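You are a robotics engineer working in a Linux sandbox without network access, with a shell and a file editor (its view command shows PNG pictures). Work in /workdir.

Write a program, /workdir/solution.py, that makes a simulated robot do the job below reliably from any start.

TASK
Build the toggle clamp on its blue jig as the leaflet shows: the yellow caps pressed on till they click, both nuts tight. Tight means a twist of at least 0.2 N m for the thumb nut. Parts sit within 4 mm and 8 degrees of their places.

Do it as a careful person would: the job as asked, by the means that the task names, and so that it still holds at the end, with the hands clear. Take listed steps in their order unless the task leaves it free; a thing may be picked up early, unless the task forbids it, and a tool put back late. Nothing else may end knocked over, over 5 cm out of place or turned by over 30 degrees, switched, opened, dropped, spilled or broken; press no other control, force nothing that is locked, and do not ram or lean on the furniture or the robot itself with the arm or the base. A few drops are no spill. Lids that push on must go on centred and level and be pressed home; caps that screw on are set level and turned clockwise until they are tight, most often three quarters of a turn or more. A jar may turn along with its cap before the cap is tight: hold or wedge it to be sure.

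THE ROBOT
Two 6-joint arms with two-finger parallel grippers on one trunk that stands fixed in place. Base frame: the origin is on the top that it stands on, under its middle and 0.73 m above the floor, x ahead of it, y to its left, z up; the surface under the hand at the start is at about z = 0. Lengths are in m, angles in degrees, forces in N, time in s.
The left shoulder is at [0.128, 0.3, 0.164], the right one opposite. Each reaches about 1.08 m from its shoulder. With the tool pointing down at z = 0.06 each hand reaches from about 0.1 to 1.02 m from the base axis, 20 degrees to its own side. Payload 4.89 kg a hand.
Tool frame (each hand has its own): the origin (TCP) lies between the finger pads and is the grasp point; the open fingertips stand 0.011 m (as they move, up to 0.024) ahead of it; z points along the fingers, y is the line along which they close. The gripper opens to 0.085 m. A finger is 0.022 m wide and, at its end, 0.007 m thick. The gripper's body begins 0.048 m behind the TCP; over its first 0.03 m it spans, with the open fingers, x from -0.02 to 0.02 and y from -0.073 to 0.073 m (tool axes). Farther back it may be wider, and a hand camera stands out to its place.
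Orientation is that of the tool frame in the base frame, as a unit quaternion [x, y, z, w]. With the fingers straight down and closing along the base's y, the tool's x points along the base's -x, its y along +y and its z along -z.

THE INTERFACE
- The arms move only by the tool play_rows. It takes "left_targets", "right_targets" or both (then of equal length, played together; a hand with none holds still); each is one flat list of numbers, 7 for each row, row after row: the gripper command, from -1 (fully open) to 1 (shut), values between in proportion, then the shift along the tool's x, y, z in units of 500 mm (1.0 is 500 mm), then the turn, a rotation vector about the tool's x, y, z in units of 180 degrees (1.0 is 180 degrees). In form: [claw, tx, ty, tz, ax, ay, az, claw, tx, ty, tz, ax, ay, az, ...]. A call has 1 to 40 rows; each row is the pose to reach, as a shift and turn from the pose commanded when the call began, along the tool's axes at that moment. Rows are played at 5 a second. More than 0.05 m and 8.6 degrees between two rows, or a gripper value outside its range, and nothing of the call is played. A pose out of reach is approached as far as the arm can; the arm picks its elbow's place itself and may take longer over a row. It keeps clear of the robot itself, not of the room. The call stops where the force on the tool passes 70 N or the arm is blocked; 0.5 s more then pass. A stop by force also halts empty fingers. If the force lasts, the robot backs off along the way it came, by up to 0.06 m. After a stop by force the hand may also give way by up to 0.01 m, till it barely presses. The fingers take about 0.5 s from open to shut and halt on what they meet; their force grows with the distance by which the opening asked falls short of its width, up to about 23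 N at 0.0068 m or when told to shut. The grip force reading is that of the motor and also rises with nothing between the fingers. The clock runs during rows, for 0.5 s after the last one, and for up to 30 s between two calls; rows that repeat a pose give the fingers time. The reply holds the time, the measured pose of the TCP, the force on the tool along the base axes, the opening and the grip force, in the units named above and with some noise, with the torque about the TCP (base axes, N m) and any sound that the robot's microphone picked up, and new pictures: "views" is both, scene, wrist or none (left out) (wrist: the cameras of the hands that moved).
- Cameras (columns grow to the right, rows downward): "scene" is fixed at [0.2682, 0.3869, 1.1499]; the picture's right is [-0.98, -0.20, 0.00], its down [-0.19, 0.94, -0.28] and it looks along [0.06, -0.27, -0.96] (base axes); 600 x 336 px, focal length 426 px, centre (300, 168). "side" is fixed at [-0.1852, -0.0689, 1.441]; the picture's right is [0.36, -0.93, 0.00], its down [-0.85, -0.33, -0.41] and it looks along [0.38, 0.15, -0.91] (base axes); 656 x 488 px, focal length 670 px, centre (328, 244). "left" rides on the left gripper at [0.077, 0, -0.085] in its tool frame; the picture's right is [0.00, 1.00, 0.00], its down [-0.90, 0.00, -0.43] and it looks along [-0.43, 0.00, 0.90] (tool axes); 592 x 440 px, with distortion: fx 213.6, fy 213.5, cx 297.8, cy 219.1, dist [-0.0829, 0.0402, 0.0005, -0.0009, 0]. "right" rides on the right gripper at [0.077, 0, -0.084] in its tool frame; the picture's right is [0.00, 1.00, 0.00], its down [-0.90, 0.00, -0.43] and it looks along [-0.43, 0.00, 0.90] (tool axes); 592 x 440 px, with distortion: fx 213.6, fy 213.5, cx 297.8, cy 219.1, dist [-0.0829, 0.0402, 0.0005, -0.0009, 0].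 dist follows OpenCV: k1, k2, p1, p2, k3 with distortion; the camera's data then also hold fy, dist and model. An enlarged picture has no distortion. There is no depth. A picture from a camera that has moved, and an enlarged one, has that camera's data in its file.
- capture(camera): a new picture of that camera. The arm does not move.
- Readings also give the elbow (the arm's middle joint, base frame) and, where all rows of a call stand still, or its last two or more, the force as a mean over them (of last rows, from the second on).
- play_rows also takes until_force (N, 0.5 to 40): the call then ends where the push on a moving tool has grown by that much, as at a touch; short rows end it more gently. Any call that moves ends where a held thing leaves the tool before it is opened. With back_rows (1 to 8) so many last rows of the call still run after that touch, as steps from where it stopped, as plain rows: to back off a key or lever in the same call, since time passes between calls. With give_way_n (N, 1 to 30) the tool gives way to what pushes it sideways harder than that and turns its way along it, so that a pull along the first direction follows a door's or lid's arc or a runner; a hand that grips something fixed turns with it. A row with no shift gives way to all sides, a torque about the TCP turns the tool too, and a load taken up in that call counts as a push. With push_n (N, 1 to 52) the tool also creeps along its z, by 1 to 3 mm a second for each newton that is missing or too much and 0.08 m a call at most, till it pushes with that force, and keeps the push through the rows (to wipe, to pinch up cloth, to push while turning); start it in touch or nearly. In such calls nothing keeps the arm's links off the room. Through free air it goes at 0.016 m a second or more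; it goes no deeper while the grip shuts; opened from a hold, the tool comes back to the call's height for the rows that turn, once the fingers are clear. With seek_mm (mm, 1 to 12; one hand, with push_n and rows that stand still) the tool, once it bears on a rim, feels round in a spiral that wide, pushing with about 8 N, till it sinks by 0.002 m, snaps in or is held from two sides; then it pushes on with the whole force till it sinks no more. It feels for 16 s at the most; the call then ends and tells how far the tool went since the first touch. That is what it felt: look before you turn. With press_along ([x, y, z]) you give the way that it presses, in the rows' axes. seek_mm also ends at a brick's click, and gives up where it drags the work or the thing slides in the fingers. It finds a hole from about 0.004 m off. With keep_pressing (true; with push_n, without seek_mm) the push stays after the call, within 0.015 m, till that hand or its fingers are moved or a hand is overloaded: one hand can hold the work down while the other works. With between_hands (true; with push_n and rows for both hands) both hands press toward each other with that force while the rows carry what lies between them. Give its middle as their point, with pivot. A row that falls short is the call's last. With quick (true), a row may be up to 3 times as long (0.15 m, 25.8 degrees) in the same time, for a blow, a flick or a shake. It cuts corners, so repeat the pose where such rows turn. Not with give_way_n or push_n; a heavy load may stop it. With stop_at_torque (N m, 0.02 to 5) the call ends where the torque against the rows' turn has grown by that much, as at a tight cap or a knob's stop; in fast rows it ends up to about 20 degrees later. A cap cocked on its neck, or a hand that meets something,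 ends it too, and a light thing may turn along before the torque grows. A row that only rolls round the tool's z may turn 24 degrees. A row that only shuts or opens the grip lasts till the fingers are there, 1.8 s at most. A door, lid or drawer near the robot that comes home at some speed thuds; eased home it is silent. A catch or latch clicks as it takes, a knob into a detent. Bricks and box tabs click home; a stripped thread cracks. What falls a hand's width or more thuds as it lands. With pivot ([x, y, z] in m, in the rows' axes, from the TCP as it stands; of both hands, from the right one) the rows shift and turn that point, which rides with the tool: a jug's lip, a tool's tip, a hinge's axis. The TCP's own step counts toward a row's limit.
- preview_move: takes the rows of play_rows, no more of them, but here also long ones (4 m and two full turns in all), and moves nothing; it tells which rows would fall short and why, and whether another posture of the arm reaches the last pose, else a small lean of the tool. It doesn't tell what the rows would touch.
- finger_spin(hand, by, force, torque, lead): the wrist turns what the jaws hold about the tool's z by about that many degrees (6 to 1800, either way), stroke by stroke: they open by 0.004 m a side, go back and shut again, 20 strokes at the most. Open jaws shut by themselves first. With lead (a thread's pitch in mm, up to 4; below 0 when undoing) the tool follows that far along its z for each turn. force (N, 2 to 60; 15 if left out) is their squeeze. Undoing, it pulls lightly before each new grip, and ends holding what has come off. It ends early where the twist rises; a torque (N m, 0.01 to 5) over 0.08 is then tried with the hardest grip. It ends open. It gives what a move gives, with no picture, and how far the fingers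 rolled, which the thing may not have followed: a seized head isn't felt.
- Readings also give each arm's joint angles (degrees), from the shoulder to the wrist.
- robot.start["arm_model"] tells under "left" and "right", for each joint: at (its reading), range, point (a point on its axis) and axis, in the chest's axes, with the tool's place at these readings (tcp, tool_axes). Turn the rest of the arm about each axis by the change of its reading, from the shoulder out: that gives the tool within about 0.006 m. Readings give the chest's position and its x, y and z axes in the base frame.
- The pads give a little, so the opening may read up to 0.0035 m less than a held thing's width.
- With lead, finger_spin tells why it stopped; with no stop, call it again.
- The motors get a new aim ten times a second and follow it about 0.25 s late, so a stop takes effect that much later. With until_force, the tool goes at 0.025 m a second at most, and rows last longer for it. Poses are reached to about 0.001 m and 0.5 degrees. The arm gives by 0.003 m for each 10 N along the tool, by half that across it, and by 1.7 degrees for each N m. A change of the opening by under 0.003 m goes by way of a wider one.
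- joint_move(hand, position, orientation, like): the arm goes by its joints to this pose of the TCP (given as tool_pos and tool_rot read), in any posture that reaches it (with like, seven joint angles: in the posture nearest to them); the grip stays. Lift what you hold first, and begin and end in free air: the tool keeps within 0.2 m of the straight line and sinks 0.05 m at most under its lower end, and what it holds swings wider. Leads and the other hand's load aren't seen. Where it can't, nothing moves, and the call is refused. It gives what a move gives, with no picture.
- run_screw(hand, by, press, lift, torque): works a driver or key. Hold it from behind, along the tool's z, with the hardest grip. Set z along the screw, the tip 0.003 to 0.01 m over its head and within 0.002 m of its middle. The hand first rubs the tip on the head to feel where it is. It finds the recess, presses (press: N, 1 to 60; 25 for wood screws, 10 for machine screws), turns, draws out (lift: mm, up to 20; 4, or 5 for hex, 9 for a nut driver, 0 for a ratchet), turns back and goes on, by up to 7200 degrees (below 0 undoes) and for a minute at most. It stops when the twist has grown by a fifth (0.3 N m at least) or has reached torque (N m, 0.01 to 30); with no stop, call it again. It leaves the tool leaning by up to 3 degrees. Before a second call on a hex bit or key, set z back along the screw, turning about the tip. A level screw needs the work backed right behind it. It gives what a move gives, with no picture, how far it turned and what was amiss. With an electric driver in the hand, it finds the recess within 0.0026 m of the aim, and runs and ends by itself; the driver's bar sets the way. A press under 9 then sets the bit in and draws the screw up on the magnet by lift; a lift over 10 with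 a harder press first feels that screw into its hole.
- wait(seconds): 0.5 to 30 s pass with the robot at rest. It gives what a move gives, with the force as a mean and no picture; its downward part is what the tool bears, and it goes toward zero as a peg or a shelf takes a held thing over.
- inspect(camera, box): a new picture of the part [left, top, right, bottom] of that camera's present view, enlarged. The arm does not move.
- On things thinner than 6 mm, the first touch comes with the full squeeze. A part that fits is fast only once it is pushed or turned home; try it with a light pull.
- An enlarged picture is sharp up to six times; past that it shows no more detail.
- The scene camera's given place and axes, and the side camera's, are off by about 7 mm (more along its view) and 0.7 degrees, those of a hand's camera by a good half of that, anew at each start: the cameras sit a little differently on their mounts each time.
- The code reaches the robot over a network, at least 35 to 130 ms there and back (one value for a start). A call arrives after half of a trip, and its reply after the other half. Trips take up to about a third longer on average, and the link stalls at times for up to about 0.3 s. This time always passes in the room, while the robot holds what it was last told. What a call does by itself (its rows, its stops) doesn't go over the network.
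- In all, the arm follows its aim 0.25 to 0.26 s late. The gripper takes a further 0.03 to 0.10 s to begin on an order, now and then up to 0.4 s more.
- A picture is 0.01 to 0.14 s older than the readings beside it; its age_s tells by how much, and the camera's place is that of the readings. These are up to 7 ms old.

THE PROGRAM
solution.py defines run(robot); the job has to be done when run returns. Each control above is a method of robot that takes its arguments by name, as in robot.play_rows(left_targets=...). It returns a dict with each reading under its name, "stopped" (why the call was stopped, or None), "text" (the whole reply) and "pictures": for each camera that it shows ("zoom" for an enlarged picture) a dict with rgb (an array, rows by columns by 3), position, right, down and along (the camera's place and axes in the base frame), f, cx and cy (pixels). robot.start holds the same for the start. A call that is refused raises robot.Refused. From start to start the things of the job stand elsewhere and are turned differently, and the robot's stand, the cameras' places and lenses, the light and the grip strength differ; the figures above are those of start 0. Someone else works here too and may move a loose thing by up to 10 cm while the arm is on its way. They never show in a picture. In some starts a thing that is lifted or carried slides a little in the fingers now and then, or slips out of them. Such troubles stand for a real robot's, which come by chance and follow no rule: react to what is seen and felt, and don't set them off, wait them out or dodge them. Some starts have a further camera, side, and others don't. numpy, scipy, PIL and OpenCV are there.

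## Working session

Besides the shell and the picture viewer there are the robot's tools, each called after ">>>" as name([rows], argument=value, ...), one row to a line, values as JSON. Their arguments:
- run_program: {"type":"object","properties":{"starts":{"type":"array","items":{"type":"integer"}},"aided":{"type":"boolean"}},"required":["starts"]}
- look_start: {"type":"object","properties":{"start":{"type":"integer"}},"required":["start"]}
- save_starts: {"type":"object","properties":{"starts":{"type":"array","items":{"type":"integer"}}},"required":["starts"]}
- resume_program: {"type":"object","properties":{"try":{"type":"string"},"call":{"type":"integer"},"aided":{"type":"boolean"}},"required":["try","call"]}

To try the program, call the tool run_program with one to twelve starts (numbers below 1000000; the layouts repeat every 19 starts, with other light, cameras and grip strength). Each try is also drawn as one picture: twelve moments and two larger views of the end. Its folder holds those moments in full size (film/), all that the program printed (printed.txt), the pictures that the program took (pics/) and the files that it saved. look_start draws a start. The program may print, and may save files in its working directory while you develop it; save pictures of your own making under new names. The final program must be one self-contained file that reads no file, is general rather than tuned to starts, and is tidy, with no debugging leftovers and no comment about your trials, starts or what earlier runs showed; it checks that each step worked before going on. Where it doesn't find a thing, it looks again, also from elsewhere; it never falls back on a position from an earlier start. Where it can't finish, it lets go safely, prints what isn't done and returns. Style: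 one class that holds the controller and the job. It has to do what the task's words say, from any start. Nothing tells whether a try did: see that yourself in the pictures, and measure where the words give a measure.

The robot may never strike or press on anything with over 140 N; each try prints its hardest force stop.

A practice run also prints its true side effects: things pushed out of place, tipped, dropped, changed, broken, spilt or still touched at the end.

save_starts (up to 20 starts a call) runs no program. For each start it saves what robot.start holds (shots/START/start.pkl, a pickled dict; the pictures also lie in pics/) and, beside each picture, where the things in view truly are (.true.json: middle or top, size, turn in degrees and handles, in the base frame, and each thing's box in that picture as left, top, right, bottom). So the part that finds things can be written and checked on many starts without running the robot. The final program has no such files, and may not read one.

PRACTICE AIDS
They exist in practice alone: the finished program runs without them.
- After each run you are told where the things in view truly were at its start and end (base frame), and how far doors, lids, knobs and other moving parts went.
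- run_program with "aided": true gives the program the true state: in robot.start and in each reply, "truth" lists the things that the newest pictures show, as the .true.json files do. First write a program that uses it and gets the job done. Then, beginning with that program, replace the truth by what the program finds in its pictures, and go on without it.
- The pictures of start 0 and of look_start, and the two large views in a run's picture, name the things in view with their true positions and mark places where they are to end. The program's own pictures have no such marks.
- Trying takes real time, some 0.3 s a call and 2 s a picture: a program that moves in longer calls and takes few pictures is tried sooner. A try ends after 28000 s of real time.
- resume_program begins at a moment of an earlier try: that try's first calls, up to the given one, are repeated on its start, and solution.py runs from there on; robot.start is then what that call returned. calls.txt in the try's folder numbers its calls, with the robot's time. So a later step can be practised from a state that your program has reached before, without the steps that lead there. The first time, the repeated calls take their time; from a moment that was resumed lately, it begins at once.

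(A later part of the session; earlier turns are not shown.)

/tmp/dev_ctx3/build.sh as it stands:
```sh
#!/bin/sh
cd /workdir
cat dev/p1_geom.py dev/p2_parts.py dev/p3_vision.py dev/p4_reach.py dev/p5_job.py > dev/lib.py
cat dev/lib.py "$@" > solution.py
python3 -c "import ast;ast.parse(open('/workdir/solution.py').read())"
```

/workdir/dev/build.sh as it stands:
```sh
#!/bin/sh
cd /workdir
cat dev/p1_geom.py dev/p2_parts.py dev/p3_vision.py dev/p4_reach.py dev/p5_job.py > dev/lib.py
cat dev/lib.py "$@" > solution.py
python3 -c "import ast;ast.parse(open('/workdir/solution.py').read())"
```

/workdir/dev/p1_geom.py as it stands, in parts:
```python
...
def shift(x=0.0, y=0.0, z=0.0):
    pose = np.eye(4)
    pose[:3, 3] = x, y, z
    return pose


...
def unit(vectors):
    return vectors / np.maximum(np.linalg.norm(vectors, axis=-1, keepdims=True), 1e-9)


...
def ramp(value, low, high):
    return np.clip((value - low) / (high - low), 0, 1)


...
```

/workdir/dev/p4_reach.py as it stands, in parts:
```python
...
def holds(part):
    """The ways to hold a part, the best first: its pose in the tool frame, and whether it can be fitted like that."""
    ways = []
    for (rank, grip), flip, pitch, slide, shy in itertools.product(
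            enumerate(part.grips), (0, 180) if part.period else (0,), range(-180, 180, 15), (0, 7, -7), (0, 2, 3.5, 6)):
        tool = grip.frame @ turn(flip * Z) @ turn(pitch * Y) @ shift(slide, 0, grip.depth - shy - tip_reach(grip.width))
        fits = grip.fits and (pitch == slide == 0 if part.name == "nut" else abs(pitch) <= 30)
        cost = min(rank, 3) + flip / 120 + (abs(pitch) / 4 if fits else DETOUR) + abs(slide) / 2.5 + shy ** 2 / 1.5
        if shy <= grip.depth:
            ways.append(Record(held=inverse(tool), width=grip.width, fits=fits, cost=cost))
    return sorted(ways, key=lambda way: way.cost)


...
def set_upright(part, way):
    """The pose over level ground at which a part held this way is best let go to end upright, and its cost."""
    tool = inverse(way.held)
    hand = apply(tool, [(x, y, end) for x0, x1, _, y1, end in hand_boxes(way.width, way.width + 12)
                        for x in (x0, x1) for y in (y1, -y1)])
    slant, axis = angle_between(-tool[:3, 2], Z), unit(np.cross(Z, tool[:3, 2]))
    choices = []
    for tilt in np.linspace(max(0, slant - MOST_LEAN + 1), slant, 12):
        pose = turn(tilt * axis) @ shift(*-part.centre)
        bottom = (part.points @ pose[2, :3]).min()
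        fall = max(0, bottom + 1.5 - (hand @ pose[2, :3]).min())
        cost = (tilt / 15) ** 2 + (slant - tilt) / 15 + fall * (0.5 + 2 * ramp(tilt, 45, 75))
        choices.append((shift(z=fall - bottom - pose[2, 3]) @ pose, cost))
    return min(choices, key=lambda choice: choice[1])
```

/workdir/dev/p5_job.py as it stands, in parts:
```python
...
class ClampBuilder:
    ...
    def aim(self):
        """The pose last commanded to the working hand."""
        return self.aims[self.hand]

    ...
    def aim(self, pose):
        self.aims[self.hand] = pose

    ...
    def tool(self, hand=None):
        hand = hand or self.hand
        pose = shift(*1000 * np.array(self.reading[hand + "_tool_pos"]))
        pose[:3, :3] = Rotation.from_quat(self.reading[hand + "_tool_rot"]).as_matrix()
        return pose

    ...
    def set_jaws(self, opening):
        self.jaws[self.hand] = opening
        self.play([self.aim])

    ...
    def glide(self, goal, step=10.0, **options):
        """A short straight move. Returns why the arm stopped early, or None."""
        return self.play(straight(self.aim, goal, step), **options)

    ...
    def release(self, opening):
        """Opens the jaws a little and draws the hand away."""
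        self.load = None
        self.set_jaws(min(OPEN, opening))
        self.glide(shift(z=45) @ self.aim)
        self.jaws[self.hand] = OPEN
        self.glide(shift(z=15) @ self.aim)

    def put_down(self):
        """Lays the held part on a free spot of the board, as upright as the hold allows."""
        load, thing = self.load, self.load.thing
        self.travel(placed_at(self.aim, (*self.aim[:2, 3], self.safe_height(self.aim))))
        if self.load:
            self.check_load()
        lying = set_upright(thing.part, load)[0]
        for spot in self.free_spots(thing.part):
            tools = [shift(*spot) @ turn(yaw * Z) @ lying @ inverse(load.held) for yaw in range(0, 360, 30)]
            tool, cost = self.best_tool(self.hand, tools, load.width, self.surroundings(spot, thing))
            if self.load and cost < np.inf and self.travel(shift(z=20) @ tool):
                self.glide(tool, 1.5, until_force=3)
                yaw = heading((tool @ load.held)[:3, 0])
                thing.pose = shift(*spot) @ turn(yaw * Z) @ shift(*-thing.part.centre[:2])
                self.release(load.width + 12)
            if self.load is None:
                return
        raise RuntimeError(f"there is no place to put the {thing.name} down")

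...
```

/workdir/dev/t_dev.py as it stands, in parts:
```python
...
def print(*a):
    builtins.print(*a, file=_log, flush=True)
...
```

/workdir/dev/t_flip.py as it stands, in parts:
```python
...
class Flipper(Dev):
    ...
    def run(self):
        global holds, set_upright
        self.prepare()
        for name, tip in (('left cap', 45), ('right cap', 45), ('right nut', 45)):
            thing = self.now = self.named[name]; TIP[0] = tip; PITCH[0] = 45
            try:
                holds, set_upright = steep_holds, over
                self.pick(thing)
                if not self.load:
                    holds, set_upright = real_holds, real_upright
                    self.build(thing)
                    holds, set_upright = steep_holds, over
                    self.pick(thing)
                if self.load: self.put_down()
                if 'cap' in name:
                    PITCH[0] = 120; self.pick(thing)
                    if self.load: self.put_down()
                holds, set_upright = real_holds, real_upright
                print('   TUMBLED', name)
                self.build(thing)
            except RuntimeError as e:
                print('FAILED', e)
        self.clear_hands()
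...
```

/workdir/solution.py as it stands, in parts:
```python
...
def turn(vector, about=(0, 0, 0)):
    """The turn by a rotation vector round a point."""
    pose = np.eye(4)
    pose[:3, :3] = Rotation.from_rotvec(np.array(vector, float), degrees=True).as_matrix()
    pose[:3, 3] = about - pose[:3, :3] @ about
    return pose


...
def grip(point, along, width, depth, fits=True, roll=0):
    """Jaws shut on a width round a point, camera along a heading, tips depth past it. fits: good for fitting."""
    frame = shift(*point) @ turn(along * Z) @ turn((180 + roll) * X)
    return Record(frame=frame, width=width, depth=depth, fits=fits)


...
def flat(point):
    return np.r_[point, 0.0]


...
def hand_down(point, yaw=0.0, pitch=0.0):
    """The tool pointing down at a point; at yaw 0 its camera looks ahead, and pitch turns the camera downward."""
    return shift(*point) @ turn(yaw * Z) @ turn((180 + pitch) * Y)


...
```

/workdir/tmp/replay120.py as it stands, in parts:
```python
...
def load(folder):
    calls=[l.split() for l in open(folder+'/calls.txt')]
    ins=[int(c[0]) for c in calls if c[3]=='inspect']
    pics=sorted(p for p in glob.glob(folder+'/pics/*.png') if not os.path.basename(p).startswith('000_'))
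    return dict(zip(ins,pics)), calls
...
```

View /workdir/tmp/last12.png

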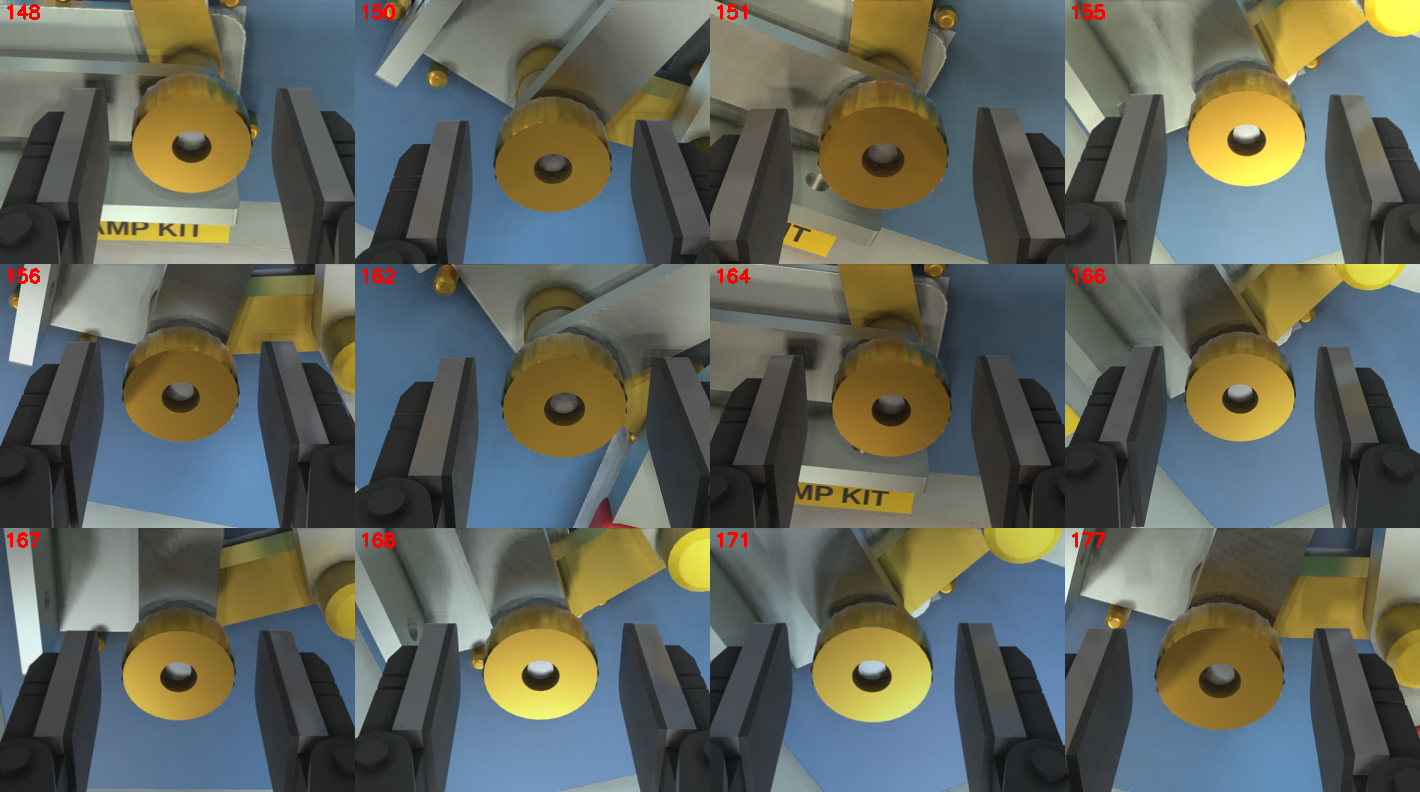

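View /workdir/tmp/s167.png

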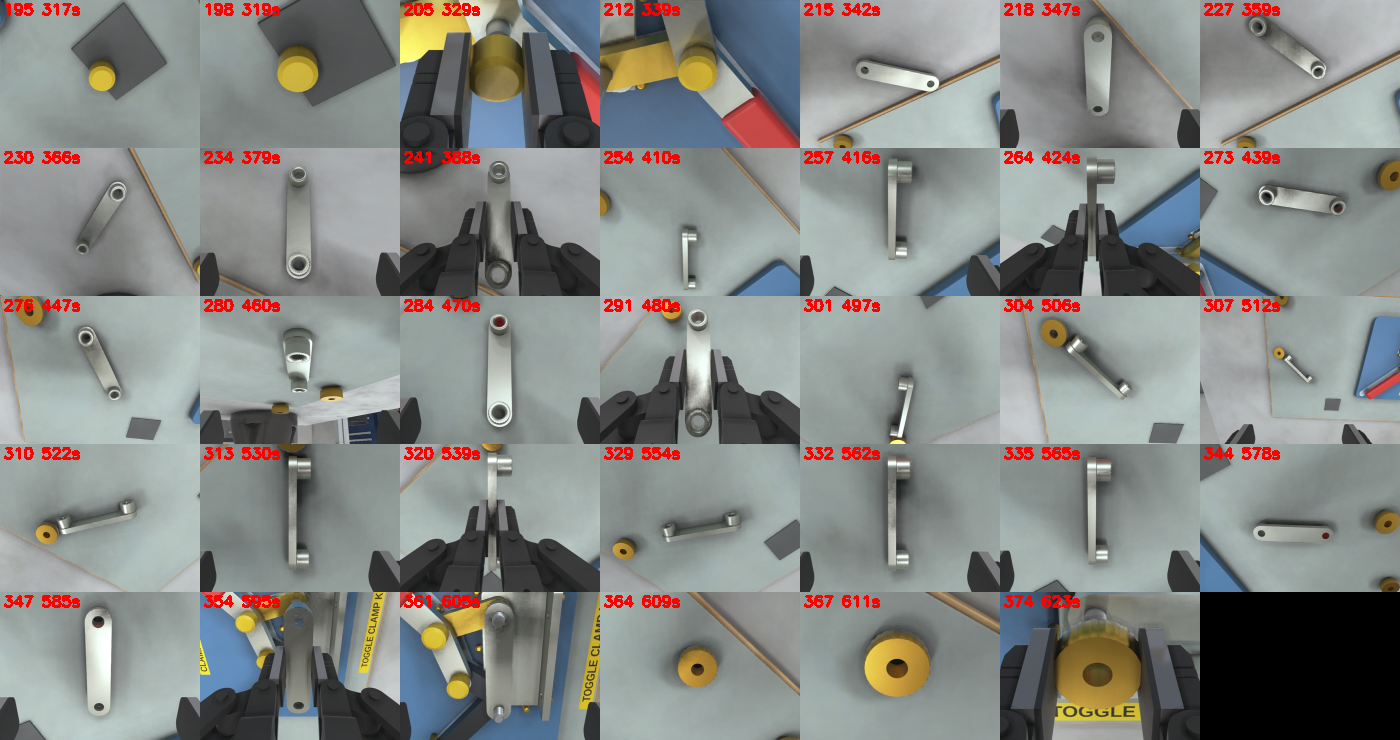

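```bash
cd /workdir; grep -n "def strap_shape" -A14 solution.py; grep -n "def handle_shape" -A22 solution.py; cat tmp/canon.py; cat tmp/offb.py | head -40; for f in tmp/final_038.py tmp/final_039.py; do echo $f; SOL=$f timeout 100 python tmp/canon.py 2>&1 | tail -30; done
```

```text
355:def strap_shape():
356-    holes = [(LEFT_STUD, BORE), (RIGHT_STUD, BORE)]
357-    solids = [painted("steel", prism(bar([LEFT_STUD, RIGHT_STUD], 19), 10.2, 16.2, holes=holes, rims=(0.6, 1)))]
358-    solids += [prism(circle(hole[0], 8), 0.4, 10.2, holes=[hole], rims=(0.5, 0)) for hole in holes]
359-    return shape("strap", solids, period=180, leans=[8 * Y], falls=[180 * X, 87 * X],
360-                 grips=[grip((x, 0, 13.2), 0, 19, 6, fits=x < 50) for x in (42, 33, 70)]
361-                 + [face_grip((37.5, 0, 13.2), 6), grip((37.5, 0, 11.7), 0, 19, 0, fits=False)])
362-
363-
364-def cap_shape():
365-    solids = [prism(circle((0, 0), 8), 0, 11, holes=[((0, 0), 4.1)], rims=(0.6, 0), sides=1, spacing=1.2),
366-              painted("yellow", prism(circle((0, 0), 8), 1, 11, rims=(0, 1), sides=0, spacing=1.2)),
367-              prism(circle((0, 0), 6), 11, 12.5, rims=(0, 0.4), sides=0, spacing=1.2)]
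368-    return shape("cap", solids, period=0, falls=[90 * X, 180 * X, 45 * X],
369-                 blank=[(*point, 11) for point in circle((0, 0), 4.1)],
341:def handle_shape():
342-    way = unit(HANDLE_END - LINK_PIN)
343-    neck = shift(*LINK_PIN) @ turn(heading(way) * Z)
344-    plate = prism(bar([ARM_PIN, LINK_PIN, LINK_PIN + 38 * way], 18), 2, 12, holes=[(ARM_PIN, BORE), (LINK_PIN, BORE)])
345-    plate.edges = plate.edges[(plate.edges[:, :2] - LINK_PIN) @ way < 27]
346-    sleeve = prism(rectangle(28.2, 114.9, -10.8, 10.8, 3.5), 2.5, 11.3, rims=(0.4, 0.6), sides=0, frame=neck)
347-    return shape("handle", [painted("steel", plate), painted("red", sleeve)],
348-                 falls=[180 * X, (67, 60, 0), (-72, -52, 0)],
349-                 grips=[grip((*(LINK_PIN + along * way), 7), heading(-way), 21.7, 4.8, fits=along < 50)
350-                        for along in (34, 44, 80)]
351-                 + [grip((*(ARM_PIN + LINK_PIN) / 2, 7), heading(ARM_PIN - LINK_PIN), 18, 4.8, fits=False)]
352-                 + [face_grip((*(LINK_PIN + 40 * way), 7), 8.8)])
353-
354-
355-def strap_shape():
356-    holes = [(LEFT_STUD, BORE), (RIGHT_STUD, BORE)]
357-    solids = [painted("steel", prism(bar([LEFT_STUD, RIGHT_STUD], 19), 10.2, 16.2, holes=holes, rims=(0.6, 1)))]
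358-    solids += [prism(circle(hole[0], 8), 0.4, 10.2, holes=[hole], rims=(0.5, 0)) for hole in holes]
359-    return shape("strap", solids, period=180, leans=[8 * Y], falls=[180 * X, 87 * X],
360-                 grips=[grip((x, 0, 13.2), 0, 19, 6, fits=x < 50) for x in (42, 33, 70)]
361-                 + [face_grip((37.5, 0, 13.2), 6), grip((37.5, 0, 11.7), 0, 19, 0, fits=False)])
362-
363-
exec(open('tmp/offb.py').read())
import time
start=pickle.load(open('shots/0/start.pkl','rb')); b=ClampBuilder(Record(start=start)); b.jig.pose=shift(313,-50,JIG_TOP)@turn(-90*Z)
for name in ('left cap','left nut','strap','handle','link','arm','foot'):
    t=b.named[name]
    for f in t.part.falls:
        if length(f)<60: continue
        p=shift(300,-300,0)@turn(40*Z)@turn(f)@shift(*-t.part.centre); t.pose=shift(z=10-apply(p,t.part.points)[:,2].min())@p
        t0=time.time(); plan=b.plan(t)
        print(name,np.round(f).tolist(),plan and f"c{plan.cost:.0f} w{plan.width} lean {angle_between(plan.pick[:3,2],-Z):.0f} tilt {angle_between(plan.place[:3,2],Z):.0f} fall {apply(plan.place,t.part.points)[:,2].min():.0f} at {apply(inverse(plan.pick)@t.pose,t.part.centre).round()}",f'{time.time()-t0:.0f}s')
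    t.pose=None
exec(open('tmp/replay120.py').read().split("if __name__")[0])
import pickle
def builder(folder, jx, jy):
    pics,calls=load(folder); ns=list(pics)
    start=pickle.load(open('shots/0/start.pkl','rb'))
    b=ClampBuilder(Record(start=start))
    jig=b.jig.part
    pose=shift(jx-37,jy+30,JIG_TOP)@turn(-90*Z)
    pose,b.mount['right']=calibrate_camera(jig,pose,[view_of(pics[n]) for n in ns[4:8]+ns[1:4]])
    pose,b.mount['left']=calibrate_camera(jig,pose,[view_of(pics[n]) for n in ns[11:15]+ns[8:11]])
    b.jig.pose=pose
    for h in SIDES: b.aims[h]=b.parking(h)
    return b,pics
def fitted_upto(b,name):
    for t in b.things:
        if t.name==name: return t
        t.pose=b.seat(t); t.fitted=True
def pstr(part,pose): return f"{apply(pose, part.centre).round(1)} y{heading(pose[:3, 0]):.0f} t{angle_between(pose[:3, 2], Z):.0f}"
tmp/final_038.py
left cap [90.0, 0.0, 0.0] c24 w16 lean 15 tilt 32 fall 3 at [-0. -0. 20.] 1s
left cap [180.0, 0.0, 0.0] c65 w16 lean 45 tilt 80 fall 9 at [ 7.  0. 22.] 1s
left nut [90.0, 0.0, 0.0] c22 w26 lean 45 tilt 16 fall 1 at [ 1. -0. 20.] 2s
left nut [180.0, 0.0, 0.0] c64 w26 lean 45 tilt 80 fall 4 at [ 7. -0. 22.] 2s
strap [180.0, 0.0, 0.0] c57 w19 lean 45 tilt 80 fall -0 at [-5.  0. 22.] 0s
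strap [87.0, 0.0, 0.0] c33 w6 lean 3 tilt 47 fall 5 at [ 0.  5. 18.] 0s
handle [180.0, 0.0, 0.0] c50 w21.7 lean 45 tilt 68 fall 0 at [24. -9. 50.] 0s
handle [67, 60, 0] c33 w8.8 lean 12 tilt 47 fall 4 at [ 5. -0. 10.] 0s
handle [-72, -52, 0] c30 w8.8 lean 24 tilt 35 fall 1 at [-1. -0. 28.] 0s
link [-27.0, 86.0, 0.0] c27 w62 lean 15 tilt 32 fall 3 at [-9. -0. 11.] 1s
link [27.0, -86.0, -0.0] c28 w62 lean 15 tilt 26 fall 3 at [ 9. -0. 11.] 1s
link [156, 33, 0] c38 w18 lean 40 tilt 59 fall 0 at [ 9.  0. 23.] 1s
arm [139, -73, 0] c60 w18 lean 41 tilt 83 fall 6 at [-10.  -3.  29.] 1s
arm [3, -171, 0] c52 w18 lean 24 tilt 83 fall 0 at [ 8. -3. 35.] 2s
arm [-98, 43, 0] c31 w12 lean 29 tilt 35 fall 1 at [ 3.  9. 25.] 1s
arm [82, -39, 0] c24 w7.8 lean 46 tilt 8 fall -0 at [-11. -55.  41.] 1s
foot [90.0, 0.0, 0.0] c24 w7.8 lean 30 tilt 5 fall 0 at [ 3. 37. 36.] 1s
foot [157.0, 0.0, 0.0] c38 w7.8 lean 56 tilt 38 fall 0 at [ 12. -25.  45.] 2s
foot [-103.0, -0.0, -0.0] c38 w7.8 lean 43 tilt 11 fall 0 at [10. 38. 15.] 1s
foot [0.0, 90.0, 0.0] c22 w6 lean 60 tilt 150 fall -18 at [ 5. 24. 11.] 2s
foot [-0.0, -90.0, -0.0] c24 w7.8 lean 0 tilt 23 fall 0 at [12. 15. 56.] 2s
tmp/final_039.py
left cap [90.0, 0.0, 0.0] c24 w16 lean 15 tilt 32 fall 3 at [-0. -0. 20.] 1s
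left cap [180.0, 0.0, 0.0] c77 w16 lean 30 tilt 95 fall 3 at [ 0. -0. 24.] 1s
left nut [90.0, 0.0, 0.0] c22 w26 lean 45 tilt 16 fall 1 at [ 1. -0. 20.] 2s
left nut [180.0, 0.0, 0.0] c70 w26 lean 45 tilt 92 fall 2 at [-7. -0. 22.] 2s
strap [180.0, 0.0, 0.0] c57 w19 lean 45 tilt 80 fall -0 at [-5.  0. 22.] 1s
strap [87.0, 0.0, 0.0] c34 w6 lean 30 tilt 41 fall 0 at [-7.  5. 18.] 0s
handle [180.0, 0.0, 0.0] c50 w21.7 lean 45 tilt 68 fall 0 at [24. -9. 50.] 1s
handle [67, 60, 0] c34 w8.8 lean 18 tilt 41 fall 2 at [1. 0. 8.] 0s
handle [-72, -52, 0] c30 w8.8 lean 24 tilt 35 fall 1 at [-1. -0. 28.] 0s
link [-27.0, 86.0, 0.0] c27 w62 lean 15 tilt 32 fall 3 at [-9. -0. 11.] 1s
link [27.0, -86.0, -0.0] c28 w62 lean 15 tilt 26 fall 3 at [ 9. -0. 11.] 1s
link [156, 33, 0] c38 w18 lean 40 tilt 59 fall 0 at [ 9.  0. 23.] 1s
arm [139, -73, 0] c61 w18 lean 41 tilt 83 fall 0 at [10.  3. 29.] 2s
arm [3, -171, 0] c52 w18 lean 24 tilt 83 fall 0 at [ 8. -3. 35.] 2s
arm [-98, 43, 0] c31 w12 lean 29 tilt 35 fall 1 at [ 3.  9. 25.] 1s
arm [82, -39, 0] c24 w7.8 lean 46 tilt 8 fall -0 at [-11. -55.  41.] 1s
foot [90.0, 0.0, 0.0] c24 w7.8 lean 30 tilt 5 fall 0 at [ 3. 37. 36.] 1s
foot [157.0, 0.0, 0.0] c38 w7.8 lean 56 tilt 38 fall 0 at [ 12. -25.  45.] 3s
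foot [-103.0, -0.0, -0.0] c38 w7.8 lean 43 tilt 11 fall 0 at [10. 38. 15.] 1s
foot [0.0, 90.0, 0.0] c22 w6 lean 60 tilt 150 fall -18 at [ 5. 24. 11.] 2s
foot [-0.0, -90.0, -0.0] c24 w7.8 lean 0 tilt 23 fall 0 at [12. 15. 56.] 3s
```

```bash
cd /workdir; grep -l "TUMBLED strap" runs/*/log.txt; for f in $(grep -l "TUMBLED strap" runs/*/log.txt | tail -6); do echo == $f; awk '/TUMBLED strap/{p=1} p&&/grasp|truth|RECOVERED|FAILED/{print} /RECOVERED strap|FAILED/{p=0}' $f | cut -c1-110 | uniq; done
```

```text
(no output)
```

```bash
cd /workdir; grep -n "def gripper_shape" -B6 -A22 solution.py; grep -n "def tip_reach" -A5 solution.py; grep -n "def grip(" -A14 solution.py; grep -n "def shape(" -A18 solution.py;  grep -n "def ramp" -A4 solution.py; nproc
```

```text
381-def tip_reach(opening):
382-    """How far the fingertips stand ahead of the TCP."""
383-    return np.sqrt(57 ** 2 - (opening / 2 - 5.5) ** 2) - 32.85
384-
385-
386-@functools.lru_cache(maxsize=None)
387:def gripper_shape(opening):
388-    """The fingers, their links and the palm in the tool frame, for an opening in whole mm."""
389-    tip, inner = tip_reach(opening), opening / 2
390-    upright = np.array([[0, 0, 1, 0], [1, 0, 0, 0], [0, 1, 0, 0], [0, 0, 0, 1.0]])
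391-    links = np.array([(inner - 0.5, tip - 38), (inner + 15, tip - 37), (inner + 31, tip - 44),
392-                      (max(inner + 31, 62), -75), (1, -75), (1, -55)])
393-    pieces = [(rectangle(inner, inner + 7, tip - 38, tip), 11),
394-              (rectangle(inner + 6, inner + 13.5, tip - 38, tip - 6), 8),
395-              (links, 20), (rectangle(0, 37, -85, -48), 20)]
396-    return shape("gripper", [prism(outline * [side, 1], -half, half, rims=(0, 0), sides=0, frame=upright)
397-                             for outline, half in pieces for side in (1, -1)], spacing=3)
398-
399-
400-# ---------------------------------------------------------------- seeing
401-# A view holds an undistorted picture, its camera's pose, the gripper that stands in front of it,
402-# and the known bodies whose edges are not to be taken for those of another part.
403-
404-COLOURS = ("yellow", "red", "blue", "black", "steel")
405-UNSEEN = 38  # what a cue is worth, out of 255, where the picture doesn't show the room
406-
407-
408-def project(view, points):
409-    local = apply(inverse(view.camera), points)
381:def tip_reach(opening):
382-    """How far the fingertips stand ahead of the TCP."""
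383-    return np.sqrt(57 ** 2 - (opening / 2 - 5.5) ** 2) - 32.85
384-
385-
386-@functools.lru_cache(maxsize=None)
259:def grip(point, along, width, depth, fits=True, roll=0):
260-    """Jaws shut on a width round a point, camera along a heading, tips depth past it. fits: good for fitting."""
261-    frame = shift(*point) @ turn(along * Z) @ turn((180 + roll) * X)
262-    return Record(frame=frame, width=width, depth=depth, fits=fits)
263-
264-
265-def pin_grips(centre, top):
266-    """Grips from all sides on a round pin, which serve to move a part out of a tight spot."""
267-    return [grip((*centre, top - 6), along, 7.8, 6, fits=False) for along in range(0, 180, 30)]
268-
269-
270-def face_grip(point, thickness):
271-    """A grip on the upper and lower face, which serves to turn a part that lies on its side."""
272-    return grip(point, 0, thickness, 6, fits=False, roll=90)
273-
240:def shape(name, solids, period=360, leans=(), falls=(), grips=(), spacing=2, blank=np.zeros((0, 3))):
241-    """A rigid thing that looks the same when turned by period (0: round). It may lie leaning, or fallen over.
242-
243-    blank: points where its top is plain, and where its underside would show an edge.
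244-    """
245-    surfaces, probes = [], {}
246-    for solid in solids:
247-        surface, faces = body_points(solid, spacing)
248-        surfaces.append(surface)
249-        if hasattr(solid, "colour"):
250-            probes[solid.colour] = faces
251-    points = np.vstack(surfaces)
252-    centre = (points.min(0) + points.max(0)) / 2
253-    return Record(name=name, solids=solids, period=period, points=points, probes=probes, centre=centre,
254-                  radius=np.linalg.norm(points - centre, axis=1).max(), grips=grips, blank=blank,
255-                  leans=[0 * Z, *leans], falls=list(falls),
256-                  symmetries=np.array([turn(angle * Z, centre) for angle in range(0, 360, period or 30)]))
257-
258-
72:def ramp(value, low, high):
73-    return np.clip((value - low) / (high - low), 0, 1)
74-
75-
76-def thinned(points, count):
2
```

```bash
cd /workdir; mkdir -p tmp/bak10; cp dev/p*.py tmp/bak10/; python - <<'E'
def sub(f,a,b):
    s=open(f).read(); assert s.count(a)==1,(f,a); open(f,'w').write(s.replace(a,b))
sub('dev/p4_reach.py','''        if shy <= grip.depth:
''','''        cost += 20 * abs(tool[2, 1] * np.sin(np.radians(pitch)))  # held askew by its faces, a part lands on one end
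        if shy <= grip.depth:
''')
sub('dev/p4_reach.py','fall * (0.5 + 2 * ramp(tilt, 45, 75))','fall * (0.5 + 2 * max(ramp(tilt, 45, 75), abs(tool[2, 1])))')
sub('dev/p5_job.py','''                self.release(load.width + 12)
''','''                if abs(tool[2, 1]) > 0.3:
                    self.tip_upright()
                self.release(load.width + 12)
''')
sub('dev/p5_job.py','''    def put_down(self):
''','''    def tip_upright(self):
        """Slackens a grip that has one finger under the part, and draws off so that the other one tips it down."""
        width, self.load = self.load.width, None
        self.set_jaws(width + 6)
        away = -unit(flat(self.aim[:3, 1] * self.aim[2, 1]))
        self.glide(shift(*30 * away + 10 * Z) @ self.aim, 3)

    def put_down(self):
''')
s=open('dev/t_flip.py').read()
s=s.replace("(('left cap', 45), ('right cap', 45), ('right nut', 45))","(('strap', 66), ('strap', 45), ('strap', 60), ('handle', 60))")
open('dev/t_flip2.py','w').write(s)
E
grep -n "def flat" -A3 dev/p1_geom.py; dev/build.sh dev/t_final.py; awk 'length>120' solution.py; cp solution.py tmp/cand3.py; SOL=tmp/cand3.py timeout 100 python tmp/canon.py | grep "strap\|handle"; dev/build.sh dev/t_dev.py dev/t_flip2.py
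```

```text
strap [180.0, 0.0, 0.0] c57 w19 lean 45 tilt 80 fall -0 at [-5.  0. 22.] 1s
strap [87.0, 0.0, 0.0] c36 w6 lean 3 tilt 53 fall 0 at [-0.  5. 20.] 0s
handle [180.0, 0.0, 0.0] c50 w21.7 lean 45 tilt 68 fall 0 at [24. -9. 50.] 1s
handle [67, 60, 0] c35 w8.8 lean 42 tilt 41 fall 0 at [ 2. -0. 14.] 0s
handle [-72, -52, 0] c37 w8.8 lean 21 tilt 41 fall -0 at [-7.  0. 25.] 0s
```

```bash
cd /workdir; grep -n "def flat" -A3 solution.py; python -c "
import numpy as np
exec(open('tmp/cand3.py').read()); print(flat(np.array([1,2,3.])))"
```

```text
275:def flat(point):
276-    return np.r_[point, 0.0]
277-
278-
[1. 2. 3. 0.]
```

```bash
cd /workdir; sed -i 's/flat(self.aim\[:3, 1\] \* self.aim\[2, 1\])/flat(self.aim[:2, 1] * self.aim[2, 1])/' dev/p5_job.py; grep -n "away = " dev/p5_job.py; dev/build.sh dev/t_final.py; cp solution.py tmp/cand3.py; python -c "
exec(open('tmp/cand3.py').read())
for s in (40,-40):
    a=turn(s*X)@hand_down((0,0,0)); away=-unit(flat(a[:2,1]*a[2,1])); print(away,-a[:3,2],shift(*30 * away + 10 * Z)[:3,3])"; dev/build.sh dev/t_dev.py dev/t_flip2.py
```

```text
636:        away = -unit(flat(self.aim[:2, 1] * self.aim[2, 1]))
[-0. -1. -0.] [-1.22464680e-16 -6.42787610e-01  7.66044443e-01] [  0. -30.  10.]
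[ 0.  1. -0.] [-1.22464680e-16  6.42787610e-01  7.66044443e-01] [ 0. 30. 10.]
```

>>> run_program(starts=[3,10], aided=true)

```text
start 3: the program ran to its end; ended at 2528 s after 1316 calls; force stops 0; side effects: none; picture: runs/041_start3/film.png
truly, at the start (base frame, m): clamp foot middle [0.231, 0.335, 0.032], turned -152.0 degrees; clamp arm middle [0.386, 0.23, 0.025], turned -168.0 degrees; short link middle [0.337, 0.33, 0.025], turned 119.0 degrees; clamp handle middle [0.489, -0.26, 0.017], turned -130.0 degrees; cover strap middle [0.468, -0.085, 0.014], turned 14.0 degrees; pivot cap middle [0.22, -0.243, 0.016], turned 60.0 degrees; pivot cap middle [0.322, -0.32, 0.016], turned -23.0 degrees; thumb nut middle [0.187, -0.143, 0.017], turned 156.0 degrees; thumb nut middle [0.233, -0.333, 0.017], turned -104.0 degrees; toggle clamp leaflet middle [0.6, 0.359, 0.133], turned -89.0 degrees
truly, at the end (base frame, m): clamp foot middle [0.231, 0.335, 0.032], turned -152.0 degrees; clamp arm middle [0.386, 0.23, 0.025], turned -168.0 degrees; short link middle [0.337, 0.33, 0.025], turned 119.0 degrees; clamp handle middle [0.373, -0.361, 0.03], turned 84.0 degrees; cover strap middle [0.354, -0.238, 0.019], turned 0.0 degrees; pivot cap middle [0.22, -0.243, 0.016], turned 60.0 degrees; pivot cap middle [0.322, -0.32, 0.016], turned -23.0 degrees; thumb nut middle [0.187, -0.143, 0.017], turned 156.0 degrees; thumb nut middle [0.233, -0.333, 0.017], turned -104.0 degrees

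start 10: the program ran to its end; ended at 3217 s after 1741 calls; force stops 0; side effects: none; picture: runs/041_start10/film.png
truly, at the start (base frame, m): clamp foot middle [0.202, 0.266, 0.032], turned 121.0 degrees; clamp arm middle [0.414, 0.263, 0.025], turned 117.0 degrees; short link middle [0.151, -0.022, 0.023], turned 64.0 degrees; clamp handle middle [0.501, 0.047, 0.014], turned -47.0 degrees; cover strap middle [0.391, -0.306, 0.018], turned 164.0 degrees; pivot cap middle [0.249, -0.369, 0.006], turned 84.0 degrees; pivot cap middle [0.386, -0.206, 0.016], turned 92.0 degrees; thumb nut middle [0.222, -0.326, 0.017], turned -80.0 degrees; thumb nut middle [0.399, -0.148, 0.017], turned -88.0 degrees; toggle clamp leaflet middle [0.595, 0.36, 0.133], turned -90.0 degrees; toggle clamp kit board middle [0.323, 0.02, 0.006], turned -90.0 degrees; clamp jig middle [0.3, 0.02, 0.025], turned -90.0 degrees
truly, at the end (base frame, m): clamp foot middle [0.202, 0.266, 0.032], turned 121.0 degrees; clamp arm middle [0.414, 0.263, 0.025], turned 117.0 degrees; short link middle [0.15, -0.022, 0.022], turned 64.0 degrees; clamp handle middle [0.282, -0.236, 0.03], turned 147.0 degrees; cover strap middle [0.326, -0.297, 0.019], turned 29.0 degrees; pivot cap middle [0.249, -0.369, 0.006], turned 84.0 degrees; pivot cap middle [0.338, -0.151, 0.016], turned 87.0 degrees; thumb nut middle [0.222, -0.326, 0.017], turned -80.0 degrees; thumb nut middle [0.399, -0.148, 0.017], turned -88.0 degrees
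```

```bash
cd /workdir; cp tmp/final_039.py solution.py; cmp solution.py tmp/final_039.py && tail -3 solution.py; for s in 3 10; do echo == $s; grep "TUMBLED\|RECOVERED\|FAILED" runs/041_start$s/log.txt; done
```

```text
def run(robot):
    ClampBuilder(robot).run()
== 3
   RECOVERED strap
   TUMBLED strap
   RECOVERED strap
   TUMBLED strap
FAILED the strap could not be fitted
FAILED the strap could not be fitted
   TUMBLED handle
FAILED the handle was not found
== 10
   TUMBLED strap
FAILED the strap could not be fitted
FAILED the strap could not be fitted
FAILED the strap could not be fitted
   TUMBLED handle
FAILED the handle was not found
```

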